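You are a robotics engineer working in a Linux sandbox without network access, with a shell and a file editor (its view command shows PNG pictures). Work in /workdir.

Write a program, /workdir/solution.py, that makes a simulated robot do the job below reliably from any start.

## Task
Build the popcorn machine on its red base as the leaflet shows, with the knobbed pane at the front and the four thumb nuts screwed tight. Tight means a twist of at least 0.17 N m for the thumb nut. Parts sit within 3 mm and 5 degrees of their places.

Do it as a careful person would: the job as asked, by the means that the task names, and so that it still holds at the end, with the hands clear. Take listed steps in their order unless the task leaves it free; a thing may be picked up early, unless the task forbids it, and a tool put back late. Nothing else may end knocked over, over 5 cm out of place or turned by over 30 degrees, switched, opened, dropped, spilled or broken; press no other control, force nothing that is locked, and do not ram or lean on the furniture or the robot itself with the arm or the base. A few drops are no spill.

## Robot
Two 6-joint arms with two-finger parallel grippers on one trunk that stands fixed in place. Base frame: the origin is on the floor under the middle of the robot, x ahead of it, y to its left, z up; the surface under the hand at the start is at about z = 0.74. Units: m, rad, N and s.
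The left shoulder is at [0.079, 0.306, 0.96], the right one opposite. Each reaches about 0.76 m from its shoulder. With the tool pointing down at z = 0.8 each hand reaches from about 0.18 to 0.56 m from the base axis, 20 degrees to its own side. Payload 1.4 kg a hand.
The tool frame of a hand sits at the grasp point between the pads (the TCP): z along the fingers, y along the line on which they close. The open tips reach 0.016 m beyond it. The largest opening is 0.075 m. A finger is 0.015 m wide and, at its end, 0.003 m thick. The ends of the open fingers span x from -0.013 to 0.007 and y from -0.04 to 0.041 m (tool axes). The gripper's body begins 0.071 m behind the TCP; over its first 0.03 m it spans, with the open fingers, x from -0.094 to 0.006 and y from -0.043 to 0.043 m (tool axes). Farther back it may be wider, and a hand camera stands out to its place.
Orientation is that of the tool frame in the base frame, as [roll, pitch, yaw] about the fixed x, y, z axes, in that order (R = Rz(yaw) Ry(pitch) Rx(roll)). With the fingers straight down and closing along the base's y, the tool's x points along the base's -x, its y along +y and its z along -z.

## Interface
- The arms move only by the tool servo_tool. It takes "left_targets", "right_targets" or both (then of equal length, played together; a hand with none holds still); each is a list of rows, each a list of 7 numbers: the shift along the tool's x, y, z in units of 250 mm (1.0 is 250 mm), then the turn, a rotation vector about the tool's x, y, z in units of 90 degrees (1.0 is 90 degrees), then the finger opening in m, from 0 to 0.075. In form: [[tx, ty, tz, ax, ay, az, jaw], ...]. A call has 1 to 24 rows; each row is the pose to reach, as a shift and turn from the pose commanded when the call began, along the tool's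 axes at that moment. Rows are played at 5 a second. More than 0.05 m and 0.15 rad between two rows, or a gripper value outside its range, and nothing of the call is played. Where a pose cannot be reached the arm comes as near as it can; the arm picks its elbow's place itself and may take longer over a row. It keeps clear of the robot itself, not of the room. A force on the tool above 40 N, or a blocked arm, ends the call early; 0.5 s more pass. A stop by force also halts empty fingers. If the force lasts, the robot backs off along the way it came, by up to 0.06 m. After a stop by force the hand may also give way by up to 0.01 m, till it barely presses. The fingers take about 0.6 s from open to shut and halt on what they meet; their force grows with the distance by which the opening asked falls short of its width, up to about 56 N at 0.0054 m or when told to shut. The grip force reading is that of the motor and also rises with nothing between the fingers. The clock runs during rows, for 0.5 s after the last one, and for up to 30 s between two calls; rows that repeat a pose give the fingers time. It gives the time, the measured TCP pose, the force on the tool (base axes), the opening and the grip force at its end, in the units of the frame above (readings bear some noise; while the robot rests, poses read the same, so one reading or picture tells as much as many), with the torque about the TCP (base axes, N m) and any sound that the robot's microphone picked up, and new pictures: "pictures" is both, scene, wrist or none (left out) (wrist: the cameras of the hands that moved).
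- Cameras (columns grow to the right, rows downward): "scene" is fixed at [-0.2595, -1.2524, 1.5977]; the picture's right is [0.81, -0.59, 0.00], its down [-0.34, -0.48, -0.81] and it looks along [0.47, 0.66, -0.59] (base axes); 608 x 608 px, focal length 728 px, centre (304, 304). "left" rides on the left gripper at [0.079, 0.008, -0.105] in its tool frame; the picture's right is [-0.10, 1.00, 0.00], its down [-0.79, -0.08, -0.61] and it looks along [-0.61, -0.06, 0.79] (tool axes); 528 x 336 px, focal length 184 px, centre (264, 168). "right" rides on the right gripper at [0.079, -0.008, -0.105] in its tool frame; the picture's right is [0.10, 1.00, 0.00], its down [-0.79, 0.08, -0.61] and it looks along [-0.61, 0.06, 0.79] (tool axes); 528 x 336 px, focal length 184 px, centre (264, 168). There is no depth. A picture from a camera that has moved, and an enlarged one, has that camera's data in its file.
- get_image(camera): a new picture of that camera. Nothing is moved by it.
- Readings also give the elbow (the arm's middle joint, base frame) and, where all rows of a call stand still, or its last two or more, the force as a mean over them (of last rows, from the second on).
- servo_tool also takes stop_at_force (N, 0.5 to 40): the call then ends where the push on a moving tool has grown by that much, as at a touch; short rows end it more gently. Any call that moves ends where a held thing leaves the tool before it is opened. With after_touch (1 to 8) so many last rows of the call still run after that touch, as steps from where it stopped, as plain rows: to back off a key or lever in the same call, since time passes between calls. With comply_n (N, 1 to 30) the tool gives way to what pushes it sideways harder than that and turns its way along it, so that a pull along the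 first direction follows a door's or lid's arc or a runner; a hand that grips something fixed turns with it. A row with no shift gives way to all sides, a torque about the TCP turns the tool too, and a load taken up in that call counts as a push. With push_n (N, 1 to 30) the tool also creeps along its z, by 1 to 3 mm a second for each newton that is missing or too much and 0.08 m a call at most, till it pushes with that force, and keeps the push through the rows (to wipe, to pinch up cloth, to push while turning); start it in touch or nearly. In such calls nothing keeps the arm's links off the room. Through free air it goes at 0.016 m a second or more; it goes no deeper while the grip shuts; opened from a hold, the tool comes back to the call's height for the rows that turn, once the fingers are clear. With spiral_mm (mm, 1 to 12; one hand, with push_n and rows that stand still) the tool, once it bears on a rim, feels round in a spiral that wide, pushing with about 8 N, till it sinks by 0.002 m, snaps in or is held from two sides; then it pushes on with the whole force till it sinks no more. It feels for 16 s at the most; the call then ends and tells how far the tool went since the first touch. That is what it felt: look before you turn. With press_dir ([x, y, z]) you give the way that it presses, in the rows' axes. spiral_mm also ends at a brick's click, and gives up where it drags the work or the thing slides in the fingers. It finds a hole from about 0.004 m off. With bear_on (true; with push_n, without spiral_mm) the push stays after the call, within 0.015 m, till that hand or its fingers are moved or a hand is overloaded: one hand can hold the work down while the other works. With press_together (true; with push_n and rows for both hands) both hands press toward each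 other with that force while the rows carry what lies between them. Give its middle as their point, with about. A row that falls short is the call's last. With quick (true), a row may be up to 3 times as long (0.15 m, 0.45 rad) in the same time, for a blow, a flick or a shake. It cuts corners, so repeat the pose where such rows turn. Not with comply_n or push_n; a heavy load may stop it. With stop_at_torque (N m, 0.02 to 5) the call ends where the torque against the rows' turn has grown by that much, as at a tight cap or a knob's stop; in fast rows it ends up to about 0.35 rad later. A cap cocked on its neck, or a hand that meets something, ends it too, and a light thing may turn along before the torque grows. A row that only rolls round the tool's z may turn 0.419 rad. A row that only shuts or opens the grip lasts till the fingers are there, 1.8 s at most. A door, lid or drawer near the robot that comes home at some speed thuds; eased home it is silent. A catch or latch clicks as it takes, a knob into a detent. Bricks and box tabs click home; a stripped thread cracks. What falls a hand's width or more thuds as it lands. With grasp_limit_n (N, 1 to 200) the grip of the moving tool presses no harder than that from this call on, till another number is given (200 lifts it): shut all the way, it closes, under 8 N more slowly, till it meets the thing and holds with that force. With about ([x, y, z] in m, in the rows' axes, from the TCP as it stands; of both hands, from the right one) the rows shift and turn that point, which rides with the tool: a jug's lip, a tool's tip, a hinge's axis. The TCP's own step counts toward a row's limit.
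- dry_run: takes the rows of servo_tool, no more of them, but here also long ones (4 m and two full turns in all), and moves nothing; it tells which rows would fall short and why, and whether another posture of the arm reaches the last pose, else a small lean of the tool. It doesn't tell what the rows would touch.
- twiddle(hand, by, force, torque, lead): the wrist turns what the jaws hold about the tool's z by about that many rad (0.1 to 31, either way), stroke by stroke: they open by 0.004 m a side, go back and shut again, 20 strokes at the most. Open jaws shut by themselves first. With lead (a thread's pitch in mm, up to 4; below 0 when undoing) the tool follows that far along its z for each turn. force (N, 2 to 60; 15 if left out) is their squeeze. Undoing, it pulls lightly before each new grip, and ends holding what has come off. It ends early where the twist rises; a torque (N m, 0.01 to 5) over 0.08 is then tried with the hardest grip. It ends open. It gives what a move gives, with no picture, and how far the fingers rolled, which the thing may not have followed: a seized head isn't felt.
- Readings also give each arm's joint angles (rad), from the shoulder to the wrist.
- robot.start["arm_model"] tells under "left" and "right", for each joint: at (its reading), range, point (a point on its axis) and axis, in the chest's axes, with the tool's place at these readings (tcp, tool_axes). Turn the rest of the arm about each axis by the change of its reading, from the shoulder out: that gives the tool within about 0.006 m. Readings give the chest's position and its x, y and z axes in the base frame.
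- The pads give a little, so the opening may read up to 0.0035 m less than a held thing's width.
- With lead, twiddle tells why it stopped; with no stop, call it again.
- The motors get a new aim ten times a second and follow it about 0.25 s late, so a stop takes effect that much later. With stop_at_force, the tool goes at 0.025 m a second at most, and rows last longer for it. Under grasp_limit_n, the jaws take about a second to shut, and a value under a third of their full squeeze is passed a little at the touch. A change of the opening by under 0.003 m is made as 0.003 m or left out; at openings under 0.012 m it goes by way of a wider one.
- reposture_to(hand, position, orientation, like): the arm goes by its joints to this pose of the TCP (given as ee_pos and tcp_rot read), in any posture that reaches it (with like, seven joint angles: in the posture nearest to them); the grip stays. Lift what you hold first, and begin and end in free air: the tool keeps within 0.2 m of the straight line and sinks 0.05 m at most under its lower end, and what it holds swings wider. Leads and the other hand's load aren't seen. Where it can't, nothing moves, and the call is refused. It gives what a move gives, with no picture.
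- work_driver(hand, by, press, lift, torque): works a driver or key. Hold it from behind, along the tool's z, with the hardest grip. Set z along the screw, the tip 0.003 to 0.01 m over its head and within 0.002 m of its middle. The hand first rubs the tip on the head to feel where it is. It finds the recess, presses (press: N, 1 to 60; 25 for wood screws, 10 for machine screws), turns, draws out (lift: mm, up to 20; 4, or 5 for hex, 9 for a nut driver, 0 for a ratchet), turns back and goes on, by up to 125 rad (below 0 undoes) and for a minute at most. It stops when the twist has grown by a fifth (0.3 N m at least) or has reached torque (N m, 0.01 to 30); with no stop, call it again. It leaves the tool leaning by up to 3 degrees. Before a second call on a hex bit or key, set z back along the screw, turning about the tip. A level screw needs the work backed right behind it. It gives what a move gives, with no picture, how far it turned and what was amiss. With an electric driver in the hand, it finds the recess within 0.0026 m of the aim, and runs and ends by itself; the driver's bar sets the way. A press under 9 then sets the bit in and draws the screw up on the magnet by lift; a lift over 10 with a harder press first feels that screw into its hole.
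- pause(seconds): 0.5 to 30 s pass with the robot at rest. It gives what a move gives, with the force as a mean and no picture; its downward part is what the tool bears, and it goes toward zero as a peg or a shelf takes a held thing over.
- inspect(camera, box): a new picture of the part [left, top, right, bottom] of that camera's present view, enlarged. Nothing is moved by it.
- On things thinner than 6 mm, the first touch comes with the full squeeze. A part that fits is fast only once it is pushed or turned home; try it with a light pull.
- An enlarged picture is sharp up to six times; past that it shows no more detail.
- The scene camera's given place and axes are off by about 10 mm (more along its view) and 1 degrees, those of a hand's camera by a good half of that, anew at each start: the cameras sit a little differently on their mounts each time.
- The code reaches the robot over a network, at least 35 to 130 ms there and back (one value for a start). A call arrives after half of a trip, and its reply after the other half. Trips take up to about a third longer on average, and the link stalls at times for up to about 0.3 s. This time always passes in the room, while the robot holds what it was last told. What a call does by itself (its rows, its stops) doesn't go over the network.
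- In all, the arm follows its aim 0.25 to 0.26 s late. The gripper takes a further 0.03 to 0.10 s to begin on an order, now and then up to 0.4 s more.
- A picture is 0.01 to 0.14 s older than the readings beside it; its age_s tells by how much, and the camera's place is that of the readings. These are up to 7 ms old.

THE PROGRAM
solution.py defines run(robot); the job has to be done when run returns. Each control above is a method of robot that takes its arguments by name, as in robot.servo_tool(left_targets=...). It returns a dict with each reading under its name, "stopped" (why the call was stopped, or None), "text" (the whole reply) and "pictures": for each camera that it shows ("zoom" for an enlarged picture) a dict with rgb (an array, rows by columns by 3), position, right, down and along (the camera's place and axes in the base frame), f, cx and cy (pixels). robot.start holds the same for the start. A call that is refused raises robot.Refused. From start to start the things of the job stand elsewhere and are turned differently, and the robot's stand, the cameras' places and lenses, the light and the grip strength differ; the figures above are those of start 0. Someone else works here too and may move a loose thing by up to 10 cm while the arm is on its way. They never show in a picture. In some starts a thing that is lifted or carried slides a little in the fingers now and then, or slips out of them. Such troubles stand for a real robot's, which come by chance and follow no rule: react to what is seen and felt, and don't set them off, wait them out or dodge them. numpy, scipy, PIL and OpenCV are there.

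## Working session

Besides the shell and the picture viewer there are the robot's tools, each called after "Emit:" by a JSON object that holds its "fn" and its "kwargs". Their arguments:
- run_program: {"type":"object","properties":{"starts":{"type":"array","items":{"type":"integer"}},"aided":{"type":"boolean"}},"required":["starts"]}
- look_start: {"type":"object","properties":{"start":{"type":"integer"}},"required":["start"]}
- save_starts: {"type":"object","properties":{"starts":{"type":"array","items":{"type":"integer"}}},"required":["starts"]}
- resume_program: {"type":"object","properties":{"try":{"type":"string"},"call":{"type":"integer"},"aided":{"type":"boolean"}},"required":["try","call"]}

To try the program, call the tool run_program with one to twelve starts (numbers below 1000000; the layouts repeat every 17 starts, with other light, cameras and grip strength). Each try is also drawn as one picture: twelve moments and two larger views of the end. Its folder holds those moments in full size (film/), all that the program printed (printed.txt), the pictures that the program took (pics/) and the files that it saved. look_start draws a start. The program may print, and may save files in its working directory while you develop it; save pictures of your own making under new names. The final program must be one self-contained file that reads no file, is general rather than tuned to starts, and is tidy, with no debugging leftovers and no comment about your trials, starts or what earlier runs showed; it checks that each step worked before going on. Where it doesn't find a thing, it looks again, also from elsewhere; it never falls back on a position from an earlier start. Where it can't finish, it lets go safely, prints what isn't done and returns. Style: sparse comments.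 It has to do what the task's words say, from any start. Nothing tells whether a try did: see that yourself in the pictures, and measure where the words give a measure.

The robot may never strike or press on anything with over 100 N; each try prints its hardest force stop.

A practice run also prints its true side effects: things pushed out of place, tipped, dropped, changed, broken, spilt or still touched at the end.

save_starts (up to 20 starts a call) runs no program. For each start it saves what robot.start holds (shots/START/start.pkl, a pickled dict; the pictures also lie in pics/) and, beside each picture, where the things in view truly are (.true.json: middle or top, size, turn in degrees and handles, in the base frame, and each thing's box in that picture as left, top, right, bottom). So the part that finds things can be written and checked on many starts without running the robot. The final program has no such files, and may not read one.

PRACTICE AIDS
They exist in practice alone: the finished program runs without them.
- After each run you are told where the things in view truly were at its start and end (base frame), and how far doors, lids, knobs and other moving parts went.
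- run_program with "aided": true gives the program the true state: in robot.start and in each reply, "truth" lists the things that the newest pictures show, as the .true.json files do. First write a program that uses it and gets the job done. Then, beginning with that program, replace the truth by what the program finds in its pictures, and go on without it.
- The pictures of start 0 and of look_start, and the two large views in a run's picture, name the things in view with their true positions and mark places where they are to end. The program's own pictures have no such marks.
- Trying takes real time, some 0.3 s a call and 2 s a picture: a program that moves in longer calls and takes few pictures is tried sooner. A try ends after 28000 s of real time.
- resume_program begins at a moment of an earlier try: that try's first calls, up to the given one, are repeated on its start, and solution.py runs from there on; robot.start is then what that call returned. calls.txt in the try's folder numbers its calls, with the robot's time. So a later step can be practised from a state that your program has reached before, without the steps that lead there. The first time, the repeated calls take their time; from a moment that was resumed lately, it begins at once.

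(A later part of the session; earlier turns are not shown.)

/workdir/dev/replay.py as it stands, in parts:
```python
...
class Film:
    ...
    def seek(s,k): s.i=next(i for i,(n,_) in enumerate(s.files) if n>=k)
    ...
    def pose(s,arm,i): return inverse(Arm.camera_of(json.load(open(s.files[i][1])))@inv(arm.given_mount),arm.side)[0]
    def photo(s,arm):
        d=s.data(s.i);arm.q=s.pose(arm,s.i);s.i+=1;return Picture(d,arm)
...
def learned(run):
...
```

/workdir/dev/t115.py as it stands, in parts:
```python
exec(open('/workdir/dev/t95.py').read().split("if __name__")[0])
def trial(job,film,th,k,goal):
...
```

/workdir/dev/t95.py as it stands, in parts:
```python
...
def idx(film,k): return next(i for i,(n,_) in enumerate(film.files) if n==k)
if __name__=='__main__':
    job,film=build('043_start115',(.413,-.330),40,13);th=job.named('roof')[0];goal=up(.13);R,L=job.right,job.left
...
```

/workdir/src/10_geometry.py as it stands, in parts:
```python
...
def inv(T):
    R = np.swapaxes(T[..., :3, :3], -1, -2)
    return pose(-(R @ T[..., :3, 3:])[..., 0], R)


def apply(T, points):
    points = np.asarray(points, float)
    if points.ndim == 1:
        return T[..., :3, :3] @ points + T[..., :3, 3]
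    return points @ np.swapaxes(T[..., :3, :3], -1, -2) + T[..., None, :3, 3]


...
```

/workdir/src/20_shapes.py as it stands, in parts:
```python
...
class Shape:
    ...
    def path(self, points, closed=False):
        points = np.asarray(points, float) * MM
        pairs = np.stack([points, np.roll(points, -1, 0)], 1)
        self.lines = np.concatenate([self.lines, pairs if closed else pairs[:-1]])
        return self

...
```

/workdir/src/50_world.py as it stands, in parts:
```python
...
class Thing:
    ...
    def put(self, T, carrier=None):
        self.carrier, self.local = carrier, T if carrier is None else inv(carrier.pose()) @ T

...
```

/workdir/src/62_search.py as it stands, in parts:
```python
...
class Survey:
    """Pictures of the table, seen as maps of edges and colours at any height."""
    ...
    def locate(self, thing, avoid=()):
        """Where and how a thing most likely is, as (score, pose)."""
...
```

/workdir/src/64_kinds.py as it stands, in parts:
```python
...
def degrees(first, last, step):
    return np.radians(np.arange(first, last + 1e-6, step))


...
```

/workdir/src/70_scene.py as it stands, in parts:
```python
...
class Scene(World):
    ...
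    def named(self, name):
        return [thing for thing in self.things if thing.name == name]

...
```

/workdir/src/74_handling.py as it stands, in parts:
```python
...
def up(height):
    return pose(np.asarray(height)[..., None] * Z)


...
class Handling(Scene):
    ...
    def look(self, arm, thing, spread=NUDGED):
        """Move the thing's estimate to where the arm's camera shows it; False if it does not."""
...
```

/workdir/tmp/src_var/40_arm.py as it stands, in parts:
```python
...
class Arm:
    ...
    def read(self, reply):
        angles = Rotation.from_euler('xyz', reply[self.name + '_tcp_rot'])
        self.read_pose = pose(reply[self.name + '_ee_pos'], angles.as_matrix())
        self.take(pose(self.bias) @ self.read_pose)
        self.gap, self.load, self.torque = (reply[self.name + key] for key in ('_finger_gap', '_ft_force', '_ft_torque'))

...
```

View /workdir/tmp/x.png

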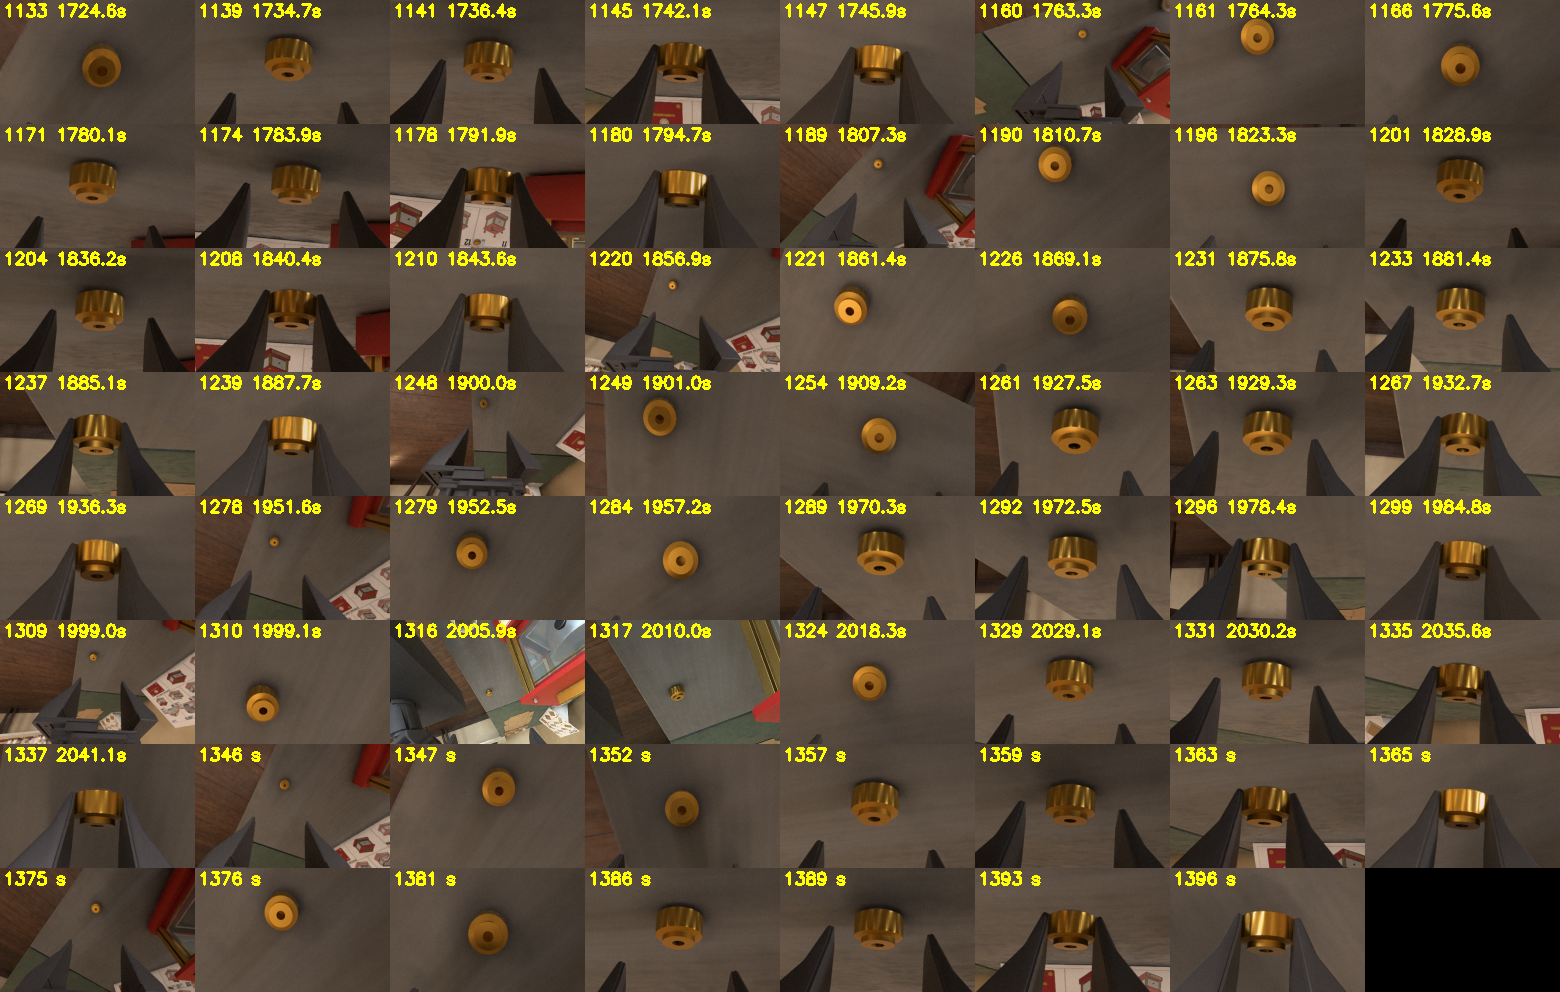

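```bash
cd /workdir && sed -n '/def nut_shape/,/^def /p;/def post_shape/,/^def /p;/def stud_shape/,/^def /p;/def pot_shape/,/^def /p;/def lid_shape/,/^def /p;/def hand_balls/,/^def /p;/^def tool/,/^def /p' src/*.py; ls tmp/cal_048*; cat > dev/t117.py <<'E'
exec(open('/workdir/dev/t95.py').read().split("if __name__")[0])
job,film=learned('048_start136');th=job.named('nut')[0];R,L=job.right,job.left
for t in list(job.things):
    if t.kind and t is not th and t is not job.base: job.things.remove(t)
job.things.remove(job.base)
np.set_printoptions(precision=3)
for a,b,c,d in((1133,1141,1145,1147),(1166,1174,1178,1180),(1226,1233,1237,1239),(1284,1292,1296,1299),(1381,1389,1393,1396)):
    film.seek(a);R.gap=.075;P=film.photo(R);th.put(np.eye(4));sc,T=Survey(job,[P],.4).locate(th);th.put(T);th.home=T
    film.seek(b);R.q=film.pose(R,film.i);R.gap=.043;ok=job.look(R,th);T=th.pose()
    print(a,round(sc,2),ok,T[:3,3],round(np.degrees(np.arccos(T[2,2]))),'tool',R.pose()[:3,3],R.pose()[:3,2])
    R.q=film.pose(R,idx(film,c));R.gap=.024;th.put(up(.04)@T,R);th.grip=inv(th.local);R.held=th
    for k in(c,c,d):
        film.seek(k);R.q=film.pose(R,film.i);ok=job.look(R,th);T=th.pose()
        print('   ',k,ok,'%.2f'%OVER[-1][4],'nut',apply(T,.009*Z),round(np.degrees(np.arccos(T[2,2]))),T[:3,2],'tool',R.pose()[:3,2],'in tool',apply(th.local,.009*Z)*1000,np.degrees(R.q).round())
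    R.held=None;th.carrier=None
E
for i in $(seq 60); do [ -f tmp/cal_048_start136.pkl ] && break; sleep 2; done; python dev/t117.py; (python -c "
import sys; sys.path.insert(0,'dev')
from replay import *
learned('048_start138')" > tmp/l138.txt 2>&1 &); awk '$2>1640 && $2<1676 {printf "%s:%s ", $2,substr($4,1,3)}' runs/048_start136/calls.txt
```

```text
def tool(p, heading=0.0, pitch=0.0, roll=0.0):
    """Tool pose: fingers down, then pitched towards the heading and rolled."""
    return pose(p, turn(2, heading) @ turn(1, PI - np.asarray(pitch)) @ turn(2, roll))


# ---------------------------------------------------------------- kinematics

AXES = (2, 1, 1, 1, 0, 2)
LINKS = np.array([(0, 0, 0), (20, 0, 0), (0, 0, 264), (-60, 0, 245), (0, 0, 74), (0, 0, 0)]) * MM
TIP = np.array([44, 0, 166.3]) * MM
LOW = np.array([-2.583, -1.536, 0.035, -1.536, -1.536, -2.059])
HIGH = np.array([2.583, 2.059, 3.054, 1.536, 1.536, 2.059])
MASSES = ((1, 1.3, (0, 0, .13)), (2, 1.0, (-.05, 0, .13)), (3, .45, (0, 0, .05)), (5, 1.0, (0, 0, .08)))


def shoulder(side):
def pot_shape(d=88, h=48, inner=82, hole=9, floor=3):
    shape = Shape().ring(d, h).ring(inner, h).ring(hole, floor).drum(d, 0, d, floor).outline(d, 5, d, h)
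    return shape.tube(d, 3, 0, h).paint('steel', circle(50, floor)).paint('steel', circle(d, 30))


def stirrer_shape(d=18, h=34, bore=9):
def lid_shape(d=92, rim=7, knob=21.5, neck=14, h=31):
    shape = Shape().ring(d, rim).drum(d, rim - 2, d, rim).drum(d, rim, knob, neck).cone(knob, neck, knob, h - 2).ring(knob, neck).ring(18, h)
    return shape.paint('black', circle(9, h, 6)).paint('black', circle(knob, 22, 6)).paint('steel', circle(70, rim + 3))


def roof_shape(a=202, b=172, t=8, hole=8):
def post_shape(a=20, h=157, groove=4.3, deep=5, top=174, stud=6):
    face = Shape()
    edge = [(a / 2, groove / 2), (a / 2, a / 2), (groove / 2, a / 2)]
    for x, y in edge:
        face.path([(x, y, 0), (x, y, h)])
    face.path([(*p, h) for p in [(a / 2 - deep, groove / 2)] + edge + [(groove / 2, a / 2 - deep)]])
    face.path([(*p, 0) for p in edge]).paint('gold', grid([a / 2], (-6, 6), (60, 100, 140)).T)
    shape = Shape(PI / 2).block(a, a, 0, h).block(stud, stud, h, top, opaque=False).outline(stud, h, stud, top - 2).ring(stud - 2, top)
    for k in range(4):
        shape.add(face, upright((0, 0, 0), k * PI / 2))
    return shape.paint('gold', circle(18, h, 4) @ turn(2, PI / 4))


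@functools.cache
def frame_shape():
def stud_shape(d=5.9, z=7.4, tip=3.9, h=9):
    shape = Shape().cone(d, -1, d, z).cone(d, z, tip, h).ring(tip, h)
    return shape.paint('steel', circle(d, 4)).paint('steel', circle(2, h, 4))


def pane_shape(a, knob=False, t=3, h=129):
def nut_shape(d=24.6, z0=4, z1=14.3, collar=17.1, hole=6.4, h=17.8):
    shape = Shape().cone(d, z0, d, z1).ring(d, z0).ring(d, z1).cone(collar, 0, collar, z0).ring(collar, 0).ring(hole, 0)
    shape.paint('gold', circle(12, 0, 6))
    return shape.drum(d, z1, 10, h - 0.5).paint('gold', circle(14, h - 1, 6)).paint('gold', circle(d, 9))


def cup_shape(d=40.5, h=42, inner=36, flange=53.2, f0=18.3, f1=21, bottom=34.4):
def hand_balls(jaw, side):
    """Spheres (x, y, z, radius) that fill the hand, in the tool frame."""
    balls = []
    for z, r in ((14.5, 1.5), (9, 2), (2, 2.5), (-7, 3.5), (-17, 5), (-29, 7.5), (-43, 10.5), (-55, 12)):
        back = max(z - 22 - max(0, -z - 25), -94) + r
        for x in np.linspace(7 - r, back, int((7 - r - back) / max(2 * r, 7)) + 2):
            balls += [(x, way * (jaw / 2 / MM + r), z, r) for way in (-1, 1)]
    balls += [(x, y, -73, 20) for x in (-81, -56, -31, -7) for y in (-30, 0, 30)]
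    balls += [(-44, 0, z, 36) for z in (-100, -130, -165)] + [(-84, 0, -92, 18)]
    rail = 50 + (75 - max(jaw / MM - 18, 0)) / 2
    balls += [(-52, y, -60, 9) for y in np.outer((-1, 1), np.linspace(45, rail, 4)).ravel()]
    balls += [(x, 8 * side, -106, 14) for x in (0, 20, 40, 60)] + [(87, 8 * side, -110, CAMERA)]
    return np.array(balls) * MM


# ---------------------------------------------------------------- pictures

def spread_of(shift, angle):
tmp/cal_048_start136.pkl
tmp/cal_048_start143.pkl
1133 0.69 True [ 0.224 -0.548  0.76 ] 179 tool [ 0.206 -0.541  0.774] [ 0.621 -0.161 -0.767]
    1145 False 0.00 nut [ 0.224 -0.548  0.791] 179 [-0.004 -0.014 -1.   ] tool [ 0.625 -0.182 -0.759] in tool [ 2.041  3.958 10.282] [-69.  10. 147.  -3. -33. -44.]
    1145 True 0.69 nut [ 0.226 -0.553  0.791] 179 [-0.003 -0.024 -1.   ] tool [ 0.625 -0.182 -0.759] in tool [ 0.372 -0.04  12.26 ] [-69.  10. 147.  -3. -33. -44.]
    1147 False 0.00 nut [ 0.27  -0.525  0.797] 118 [-0.872 -0.136 -0.47 ] tool [-0.364 -0.05  -0.93 ] in tool [ 0.372 -0.04  12.26 ] [-34.  42.  95.  61.  13. -38.]
1166 0.59 True [ 0.258 -0.529  0.76 ] 179 tool [ 0.237 -0.534  0.772] [ 0.671  0.181 -0.719]
    1178 True 0.68 nut [ 0.259 -0.529  0.791] 179 [-0.01  -0.007 -1.   ] tool [ 0.673  0.184 -0.717] in tool [ 0.045 -0.039 12.514] [-66.  19. 133.  21. -45. -76.]
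    1178 True 0.68 nut [ 0.259 -0.529  0.791] 179 [-0.01  -0.007 -1.   ] tool [ 0.673  0.184 -0.717] in tool [-0.    -0.035 12.581] [-66.  19. 133.  21. -45. -76.]
    1180 True 0.76 nut [ 0.233 -0.508  0.796] 113 [-0.901  0.175 -0.397] tool [-0.356  0.077 -0.931] in tool [ 0.373 -0.071 12.085] [-40.  40. 100.  61.   8. -25.]
1226 0.6 True [ 0.233 -0.629  0.761] 179 tool [ 0.234 -0.61   0.775] [-0.065 -0.636 -0.769]
    1237 True 0.74 nut [ 0.233 -0.63   0.791] 179 [-0.002 -0.017 -1.   ] tool [-0.06  -0.641 -0.765] in tool [ 1.226 -0.057 11.869] [-54.  20. 132.  -4.  24.  36.]
    1237 True 0.75 nut [ 0.233 -0.63   0.791] 179 [-0.002 -0.018 -1.   ] tool [-0.06  -0.641 -0.765] in tool [ 1.079 -0.055 12.072] [-54.  20. 132.  -4.  24.  36.]
    1239 True 0.64 nut [ 0.231 -0.586  0.798] 118 [-0.808  0.355 -0.469] tool [-0.352  0.143 -0.925] in tool [ 1.372 -0.047 11.702] [-50.  53.  75.  73.   9. -22.]
1284 0.68 True [ 0.248 -0.579  0.761] 178 tool [ 0.255 -0.561  0.775] [-0.212 -0.609 -0.764]
    1296 True 0.64 nut [ 0.248 -0.582  0.791] 179 [-0.016 -0.011 -1.   ] tool [-0.213 -0.609 -0.764] in tool [-1.066 -0.234 13.215] [-43.  20. 131.  11.  35.  62.]
    1296 True 0.63 nut [ 0.248 -0.582  0.791] 179 [-0.016 -0.011 -1.   ] tool [-0.213 -0.609 -0.764] in tool [-1.153 -0.229 13.325] [-43.  20. 131.  11.  35.  62.]
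    1299 True 0.71 nut [ 0.243 -0.594  0.798] 118 [-0.881 -0.102 -0.463] tool [-0.384 -0.061 -0.921] in tool [-0.929 -0.258 13.022] [-44.  47.  87.  62.  17. -44.]
1381 0.53 True [ 0.252 -0.52   0.76 ] 179 tool [ 0.233 -0.514  0.774] [ 0.621 -0.162 -0.767]
    1393 True 0.69 nut [ 0.253 -0.521  0.791] 179 [-0.007 -0.012 -1.   ] tool [ 0.622 -0.169 -0.764] in tool [-0.029 -0.047 12.998] [-60.   7. 151.  -8. -29. -35.]
    1393 True 0.67 nut [ 0.253 -0.522  0.79 ] 179 [-0.006 -0.013 -1.   ] tool [ 0.622 -0.169 -0.764] in tool [-0.214 -0.041 13.247] [-60.   7. 151.  -8. -29. -35.]
    1396 True 0.69 nut [ 0.272 -0.609  0.797] 117 [ 0.565  0.69  -0.451] tool [ 0.257  0.285 -0.923] in tool [ 0.047 -0.079 12.886] [-70.  48.  84.  60. -21.  60.]
1641.0:ser 1641.1:ins 1642.8:ser 1644.8:ser 1646.5:ser 1646.6:ins 1651.3:ser 1651.4:ins 1652.4:rep 1653.8:ser 1654.8:ser 1655.8:ser 1657.2:ser 1658.6:ser 1660.4:ser 1661.8:ser 1668.1:ser 1669.7:ser 1670.7:rep 1673.1:ser 1673.2:ins 1673.3:ins 1674.4:rep 
```

```bash
cd /workdir && ls src && wc -l src/* && ls tmp/cal_* | tail -5 && cat src/76_moving*
```

```text
10_geometry.py
20_shapes.py
30_vision.py
40_arm.py
50_world.py
60_survey.py
62_search.py
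64_kinds.py
70_scene.py
74_handling.py
76_moving.py
78_assembly.py
79_screwing.py
80_job.py
   187 src/10_geometry.py
   267 src/20_shapes.py
   186 src/30_vision.py
   185 src/40_arm.py
   141 src/50_world.py
    52 src/60_survey.py
   119 src/62_search.py
   102 src/64_kinds.py
   187 src/70_scene.py
   232 src/74_handling.py
   306 src/76_moving.py
   236 src/78_assembly.py
   114 src/79_screwing.py
   252 src/80_job.py
  2566 total
tmp/cal_046_start132.pkl
tmp/cal_046_start135.pkl
tmp/cal_048_start136.pkl
tmp/cal_048_start138.pkl
tmp/cal_048_start143.pkl
# ---------------------------------------------------------------- bringing things within reach

TRAIL = 0.19
TUMBLERS = {'heater': 13, 'stirrer': 26, 'nut': 9, 'cup': 37}  # parts that can be righted, and how high they are pinched for it


def ball_gap(first, second):
    return (cdist(first[0], second[0]) - first[1][:, None] - second[1]).min()


@functools.cache
def hand_gaps(kind):
    """Least distance between the hands, for each pair of a left and a right grip on the same thing."""
    left, right = hand_balls(kind.opening, 1), hand_balls(kind.opening, -1)
    theirs = apply(kind.grips, right[:, :3]).reshape(-1, 3)
    return np.array([((cdist(mine, theirs) - left[:, 3:]).min(0).reshape(-1, len(right)) - right[:, 3]).min(1)
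                     for mine in apply(kind.grips, left[:, :3])])


class Moving(Handling):
    """Chooses grips, passes parts from hand to hand and draws heavy things nearer."""

    drags = 0

    def brushed(self):
        """Loose things that the fingers may push aside to get at a fallen part, once gentler ways have failed."""
        return [nut for nut in self.named('nut') if not nut.fitted and self.doubt > 0.3]

    def take_costs(self, arm, thing, wanted=0.0):
        """For each grip, the cost of taking the thing from where it is."""
        kind = thing.kind
        if isinstance(thing.carrier, Arm):
            apart = norm(diff(kind.grips, inv(thing.local)) * (1, 1, 1, 0.1, 0.1, 0.1), axis=1)
            return np.where((apart == apart.min()) & (arm is thing.carrier), 0, np.inf)
        runs = taking(thing.pose(), kind.grips)
        costs = self.effort(arm, runs) + kind.costs + self.random.uniform(0, self.doubt, len(runs))
        usable = np.isfinite(costs + wanted)
        costs[usable] += self.crowding(arm, runs[usable, :3], kind.opening, [thing] * (thing is self.base) + self.brushed() * int(thing.lies()))
        return costs

    def give_costs(self, thing, goals, depth, wanted=0.0):
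        """For each grip, the cost of fitting the thing with the right hand, and the best of the goals."""
        kind = thing.kind
        runs = giving(self.base.pose() @ goals[:, None], kind.grips, depth)
        rough = self.effort(self.right, runs) + kind.costs
        costs = np.full(rough.shape, np.inf)
        best = cheapest(rough + wanted, 600)
        for k in set(best[0]):
            mine = best[1][best[0] == k]
            ghost, jaw = Thing(thing.name, thing.shape, goals[k], self.base), kind.width + 0.01
            costs[k, mine] = rough[k, mine] + np.maximum(self.crowding(self.right, runs[k, mine, :2], jaw, [thing]),
                                                         self.crowding(self.right, runs[k, mine, 2:], jaw, [thing], [ghost]))
        return costs.min(0), goals[costs.argmin(0)]

    def fetch(self, thing, goals, depth, dislike=0.0):
        """Get the thing into the right hand, held so that it can be fitted; gives the goal to use."""
        kind, right = thing.kind, self.right
        if thing.lies() and thing.name in TUMBLERS:
            self.turn_over(thing)
            raise Lost(thing, 'had toppled')
        for relays in range(3):
            take = self.take_costs(right, thing)
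            give, goal = self.give_costs(thing, goals, depth, take + dislike)
            give = give + dislike
            cost, grips, meetings = (take + give).min(), [(take + give).argmin()], []
            log('direct', thing.name, cost.round(2))
            if cost > 1.6 + relays + self.doubt + 9 * (thing.carrier is self.base):
                ideal, ideal_goal = self.give_costs(thing, goals, depth, dislike)
                ideal = ideal + dislike
                plan = self.plan_passes(thing, take, ideal) if kind.passable else self.plan_relay(thing, ideal)
                if not plan and thing.lies() and kind.falls:
                    plan = self.plan_relay(thing, np.where((kind.costs > 1) & (kind.grips[:, 2, 2] < -0.45), 0, np.inf), rest=kind.falls[0])
                if plan and plan[0] < cost + 0.6:
                    if not kind.passable:
                        self.relay(thing, *plan[1:])
                        continue
                    (cost, grips, meetings), goal = plan, ideal_goal
            if not np.isfinite(cost):
                break
            lift = depth + 0.02 if thing.carrier is self.base else LIFT
            self.pick(self.left if len(meetings) == 1 else right, thing, kind.grips[grips[0]], lift)
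            for grip, meeting in zip(grips[1:], meetings):
                self.hand_over(thing, meeting, kind.grips[grip])
            return goal[grips[-1]]
        raise Lost(thing, 'could not be brought within reach')

    def plan_passes(self, thing, take_right, give):
        """Cost, grips and meeting poses for getting a thing to the right hand by way of the left."""
        kind, arms = thing.kind, (self.left, self.right)
        x, y, z, yaw, roll = grid((0.33, 0.42), (-0.02, 0.07), (0.23, 0.3), degrees(0, 340, 20), (-PI / 2, 0, PI / 2))
        meetings = pose(np.c_[x, y, self.table + z], turn(2, yaw) @ turn(0, roll)) @ up(-kind.level / 2)
        points = apply(meetings, thing.shape.hull)
        meetings = meetings[np.min([other.distance(points).min(1) for other in self.things if other is not thing], 0) > 0.035]
        left, right = (np.float32(self.effort(arm, taking(meetings[:, None], kind.grips)[..., (0, 2), :, :])) for arm in arms)
        gaps, take_left, checked = hand_gaps(kind), self.take_costs(self.left, thing), {}
        pairs = np.array([(column[:, None] + right).min(0) for column in left.T]) + kind.costs[:, None]
        pairs = 0.5 * pairs + np.where(gaps > 0.01, (0.006 + 0.02 * self.doubt) / gaps.clip(0.001), np.inf)

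        def meet(i, j):
            for m in cheapest(left[:, i] + right[:, j], 25)[0]:
                angles = [arm.joints(run[:3])[0] for arm, run in zip(arms, taking(meetings[m], kind.grips[[i, j]]))]
                balls = [[arm.balls(q, kind.opening) for q in run] for arm, run in zip(arms, angles)]
                if (min(ball_gap(balls[0][a], balls[1][b]) for a, b in ((2, 2), (2, 1), (1, 2), (2, 0), (0, 2))) > 0.01
                        and min(self.clearance(arm, q, kind.opening, [thing], partner=False).min() for arm, q in zip(arms, angles)) > 0.025):
                    return meetings[m]
            pairs[i, j] = np.inf

        for _ in range(60):
            second_hand = (pairs + take_right).min(1) + 0.5
            total = np.minimum(take_left, second_hand)[:, None] + pairs + give
            i, j = np.unravel_index(total.argmin(), total.shape)
            if not np.isfinite(total[i, j]):
                break
            steps = [(i, (pairs[i] + take_right).argmin())] * int(second_hand[i] < take_left[i]) + [(i, j)]
            checked.update({pair: meet(*pair) for pair in steps if pair not in checked})
            if all(checked[pair] is not None for pair in steps):
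                log('pass', total[i, j].round(2), [(round(gaps[p] * 1000), checked[p][:3, 3] * 1000, kind.grips[p[0]][:3, 3] * 1000, kind.grips[p[0]][:3, 2], kind.grips[p[1]][:3, 3] * 1000, kind.grips[p[1]][:3, 2]) for p in steps])
                return total[i, j], [pair[1] for pair in steps[:-1]] + [i, j], [checked[pair] for pair in steps]
        return None

    def hand_over(self, thing, meeting, grip):
        giver = thing.carrier
        taker = self.other(giver)
        self.travel(giver, giver.joints(meeting @ inv(thing.local))[0])
        giver.reach(meeting @ inv(thing.local), 0.005)
        self.grasp(taker, thing, grip)
        self.let_go(giver)
        self.rest(giver)

    def free_places(self, thing, radius, keep_off=()):
        """Places on the table, near the right arm, with room for a thing; and the room to spare."""
        draw, side = self.random.uniform, max(self.table_side - radius / 2, -0.7)
        points = np.c_[draw(self.table_edge + radius + 0.01, 0.62, 6000), draw(side, 0.15, 6000), [self.table + 0.01] * 6000]
        room = np.min([other.distance(points) for other in (*self.things, *keep_off) if other is not thing], 0) - radius
        (free,) = cheapest(np.where(room > 0.014, draw(size=6000), np.inf), 1500)
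        return points[free] - 0.01 * Z, room[free]

    def turn_over(self, thing):
        """Pinch a toppled part across its axis, tip it toward upright as far as the hand can, and let it settle."""
        kind, T, draw, plans = thing.kind, thing.pose(), self.random, []
        pinch = apply(T, (9 if T[2, 2] < -0.9 else TUMBLERS[thing.name]) * MM * Z)
        takes = tool(pinch, *grid(degrees(0, 355, 5), np.radians((-28, -20, -10, 0, 10, 20, 35, 40, 44)))) @ up(-0.0115)
        grips = inv(thing.local)[None] if isinstance(thing.carrier, Arm) else inv(T) @ takes[abs(takes[:, :3, 1] @ T[:3, 2]) < 0.1 + 0.2 * self.doubt]
        places, room = self.free_places(thing, 0.02)
        for arm in [thing.carrier] if isinstance(thing.carrier, Arm) else (self.right, self.left):
            runs = taking(T, grips)
            take = np.zeros(1) if arm.held is thing else self.effort(arm, runs)
            usable = np.isfinite(take) & (arm.held is not thing)
            take[usable] += 0.1 * self.crowding(arm, runs[usable, :3], kind.opening, self.brushed())
            k = draw.choice(np.argsort(take)[:max(np.isfinite(take).sum(), 1)], 20000)
            at = draw.integers(len(places), size=len(k))
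            ends = tool(places[at], draw.uniform(-PI, PI, len(k)), draw.choice((-0.66, -0.6, -0.4, 0.1, 0.6, 0.76, 0.82), len(k)))
            ends = ends @ inv(grips[k])
            ends = up(self.table + 0.004 - apply(ends, thing.shape.hull)[..., 2].min(1)) @ ends
            tilt = np.arccos(ends[:, 2, 2].clip(-1, 1))
            # What will not stand up at one go is laid down so that the next pinch can come from its top.
            again = self.effort(self.right, tool(places[at] + 0.03 * Z, np.arctan2(-ends[:, 1, 2], -ends[:, 0, 2]), 0.75)[:, None])
            costs = 9 * tilt.clip(0.45, 0.8) + np.where(tilt > 0.8, 2 + 2 * again + 9 * (tilt - 2.1).clip(0), 0)
            costs += take[k] + 0.07 / room[at] + self.effort(arm, taking(ends, grips[k])[:, ::2])
            plans += [(costs[j] + 0.1 * self.crowding(arm, taking(ends[j], grips[k[j]])[None], kind.opening, [thing])[0], arm, grips[k[j]], ends[j])
                      for j in cheapest(costs, 150)[0]]
        cost, *plan = min(plans, key=lambda plan: plan[0], default=[np.inf])
        if cost == np.inf:
            raise Lost(thing, 'cannot be pinched as it lies')
        log('turn over', plan[0].name, round(cost, 2), *np.degrees(np.arccos([T[2, 2], plan[2][2, 2], -(T @ plan[1])[2, 2], -(plan[2] @ plan[1])[2, 2]])).round(), plan[2][:3, 3] * 1000)
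        self.relay(thing, *plan)
        thing.dropped = True

    def plan_relay(self, thing, give, keep_off=(), rest=np.eye(4)):
        """Cost, arm, grip and free place for setting a thing down where the right hand can take it well."""
        kind, draw, plans = thing.kind, self.random.uniform, []
        places, room = self.free_places(thing, norm(apply(rest, thing.shape.hull)[:, :2], axis=1).max(), keep_off)
        spots = upright(places, draw(-PI, PI, len(places))) @ rest
        (seconds,) = cheapest(give + draw(0, 0.15, len(give)), 24)
        onward = (self.effort(self.right, taking(spots[:, None], kind.grips[seconds])[..., 2:, :, :]) + give[seconds]).min(1, initial=np.inf)
        spots, rough = spots[np.isfinite(onward)], (onward + 0.01 / room.clip(0, 0.05))[np.isfinite(onward)]
        for arm in (self.right, self.left):
            take = self.take_costs(arm, thing)
            (firsts,) = cheapest(take + draw(0, 0.15, len(take)), 16)
            runs = taking(spots[:, None], kind.grips[firsts])
            costs = self.effort(arm, runs[..., ::2, :, :]) + take[firsts] + rough[:, None]
            for s, k in zip(*cheapest(costs, 60)):
                plans.append((costs[s, k] + self.crowding(arm, runs[s, k:k + 1], kind.opening, [thing])[0], arm, kind.grips[firsts[k]], spots[s]))
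        for cost, arm, grip, spot in sorted(plans, key=lambda plan: plan[0])[:30]:
            runs, ghost = taking(spot, kind.grips[seconds]), Thing(thing.name, thing.shape, spot)
            if np.isfinite(cost + (self.effort(self.right, runs) + self.crowding(self.right, runs[:, :3], kind.opening, [thing], [ghost, *keep_off])).min()):
                log('relay', thing.name, arm.name, cost.round(2), spot[:3, 3] * 1000, grip[:3, 3] * 1000, grip[:3, 2])
                return cost, arm, grip, spot
        return None

    def relay(self, thing, arm, grip, spot):
        self.pick(arm, thing, grip)
        self.set_down(arm, spot)

    def keep_in_reach(self, thing, goal, depth):
        """Move a part early if the frame, once it stands, would bar the way to it."""
        kind, frame = thing.kind, Thing('frame', Shape().block(184, 154, 0, 150), np.eye(4), self.base)
        runs = taking(thing.pose(), kind.grips)
        if min((self.effort(arm, runs) + self.crowding(arm, runs, kind.opening, [thing], [frame])).min() for arm in (self.left, self.right)) > 0.5:
            ways = [*self.lane()[::2], *(pane.pose()[:2, 3] for pane in self.things if pane.kind and pane.kind.passable)]
            ways = [Thing('way', Shape().drum(160, 0, 160, 11), pose((*at, self.table))) for at in ways]
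            plan = self.plan_relay(thing, self.give_costs(thing, turned(goal, thing.shape.period), depth)[0], [frame, *ways])
            if plan:
                self.relay(thing, *plan[1:])

    def misplacement(self, T):
        """How far a pose of the base is from those at which the right arm can do all the work; under 1 will do."""
        offset = T[..., :2, 3] - shoulder(-1)[:2]
        askew = abs(wrap(yaw_of(T) - np.arctan2(offset[..., 1], offset[..., 0])))
        lane = norm(T[..., None, :2, 3] - self.lane(), axis=-1).min(-1, initial=1)
        return np.max([abs(abs(askew - PI / 2) - PI / 4) / 0.2, 0.75 * (askew < PI / 2), abs(norm(offset, axis=-1) - 0.345) / 0.05,
                       (self.table_edge + 0.115 - T[..., 0, 3]) / 0.045, (0.21 - lane) / 0.04], 0)

    def lane(self):
        """Places that the right arm has to pass to take panes that the left cannot reach."""
        points = np.zeros((0, 2))
        for thing in self.things:
            if thing.kind and thing.kind.passable and thing.carrier is None:
                runs = taking(thing.pose(), thing.kind.grips)
                if self.effort(self.left, runs).min() > 1:
                    wrist = apply(runs[self.effort(self.right, runs).argmin(), 0], -TIP)
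                    points = np.r_[points, np.linspace(shoulder(-1), wrist, 20)[:, :2]]
        return points

    def plan_drag(self, count=4000, steps=24):
        """A grip on the base, and the poses through which it trails behind the hand."""
        base, arm, draw = self.base, self.right, self.random.uniform
        riders = [thing for thing in self.things if thing is base or thing.carrier is base]
        take = self.take_costs(arm, base)
        if not np.isfinite(take).any():
            raise Trouble('the base is out of reach')
        chosen = self.random.choice(cheapest(take, 12)[0], count)
        grips = base.kind.grips[chosen]
        hitch = grips[:, :3, 3] * (1, 1, 0)
        length, swing = draw(0.03, 0.45, count), np.linspace(draw(-1.7, 1.7, count), draw(-1.7, 1.7, count), steps).T
        yaw = yaw_of(base.pose()) + np.c_[0 * length, np.cumsum(np.sin(swing), 1) * length[:, None] / steps / TRAIL]
        way = yaw[:, :-1] + np.arctan2(hitch[:, 1], hitch[:, 0])[:, None] + swing
        walked = np.cumsum(np.dstack([np.cos(way), np.sin(way), 0 * way]), 1) * length[:, None, None] / steps
        hand = apply(base.pose(), hitch)[:, None] + np.concatenate([0 * walked[:, :1], walked], 1)
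        paths = upright(hand, yaw) @ pose(-hitch)[:, None]
        costs = 1.5 * self.misplacement(paths[:, -1]).clip(0.25) + length + 0.2 * (swing ** 2).mean(1) + 0.5 * take[chosen]
        (best,) = cheapest(costs, 150)
        paths, grips, costs = paths[best], grips[best], costs[best]
        costs += 0.5 * self.effort(arm, paths[:, ::3] @ grips[:, None]) + 20 * (self.table_edge + 0.07 - paths[..., 0, 3].min(1)).clip(0)
        loose = [thing for thing in self.things if thing.name in ('nut', 'cup', 'stirrer', 'lid') and thing not in riders]
        gaps = {thing: self.footprint_gap(paths, thing) for thing in self.things if thing not in riders}
        for thing, gap in gaps.items():
            touch = min(0.004, self.footprint_gap(paths[:1, :1], thing)[0] - 0.001)
            costs += 0.25 * (gap < 0.025) if thing in loose else (0.025 - gap).clip(0) * 30 + 3 * (gap < touch)
        (best,) = cheapest(costs, 25)
        runs = paths[best, ::4] @ grips[best, None]
        lead = pose(0.05 * unit((runs[:, -1] - runs[:, -2])[:, :3, 3])) @ runs[:, -1]
        costs = costs[best] + 0.5 * self.crowding(arm, runs, 0.008, riders + loose)
        costs += np.minimum(self.crowding(arm, lead[:, None], 0.008, self.things), 0.6)
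        if not np.isfinite(costs).any():
            raise Trouble('no way was found to draw the base nearer')
        k = best[costs.argmin()]
        log('drag plan', costs.min().round(2), paths[k, -1][:3, 3] * 1000, self.misplacement(paths[k, -1]), [(t.name, (g[k] * 1000).round()) for t, g in gaps.items() if g[k] < 0.03])
        return grips[k], paths[k], [thing for thing in loose if gaps[thing][k] < 0.025]

    def footprint_gap(self, paths, thing):
        """For each path of the base, how near it comes to the thing, seen from above."""
        points = np.unique((thing.points()[::6, :2] / 0.004).round(), axis=0) * 0.004
        local = abs(apply(inv(paths[:, ::2]), np.c_[points, 0 * points[:, 0]])[..., :2]) - (0.098, 0.089)
        return (norm(local.clip(0), axis=-1) + local.max(-1).clip(None, 0)).min((1, 2))

    def drag(self, grip, path):
        """Pinch the wall of a socket, take part of the weight and draw the base along."""
        arm, base, at = self.right, self.base, 0.012 * Z
        self.grasp(arm, base, grip)
        tools = up(0.002) @ path @ inv(path[0]) @ arm.pose()
        along = np.r_[0, np.cumsum(norm(np.diff(tools[:, :3, 3], axis=0), axis=1))]
        pull, done = np.zeros(3), 0
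        for stroke in range(int(along[-1] / 0.015) + 8):
            done += norm(tools[done:done + 12, :2, 3] - arm.pose()[:2, 3], axis=1).argmin()
            twist = diff(arm.pose(), tools[done])[5]
            log('drag', done, pull, (diff(arm.pose(), tools[done]) * 1000), arm.gap)
            if along[-1] - along[done] < 0.004 or abs(twist) > 0.2 or arm.gap < 0.004:
                break
            pull = arm.force(at) * (1, 1, 0)
            pull = pull * min(1, 17 / (norm(pull) + 1e-6)) + Z * min(4 + 3 * stroke, 9)
            ahead = np.searchsorted(along, along[done] + 0.022).clip(0, len(along) - 1)
            if not arm.steer(between(tools[done], tools[ahead], 5), pull, at):
                break
        arm.steer([arm.pose()] * 4, pull * np.linspace(0.75, 0, 4)[:, None], at)
        T = base.pose()
        self.let_go(arm)
        base.put(upright((*T[:2, 3], path[0, 2, 3]), yaw_of(T)))

    def bring_base(self):
        while self.misplacement(self.base.pose()) > 1 + 0.04 * self.drags:
            if self.drags > 15:
                raise Trouble('the base could not be drawn nearer')
            self.drags += 1
            grip, path, in_the_way = self.plan_drag()
            for thing in in_the_way:
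                plan = self.plan_relay(thing, thing.kind.costs, [Thing('way', Shape().block(230, 210, -50, 0), T) for T in path[::4]])
                if plan:
                    self.relay(thing, *plan[1:])
            self.drag(grip, path)
            self.view(self.right, self.base, self.base.points(), 0.26)
            if not self.look(self.right, self.base, 4 * NUDGED):
                raise Lost(self.base)
            log('base', self.base.pose()[:3, 3] * 1000, self.misplacement(self.base.pose()), diff(self.base.pose(), path[-1]) * 1000)
```

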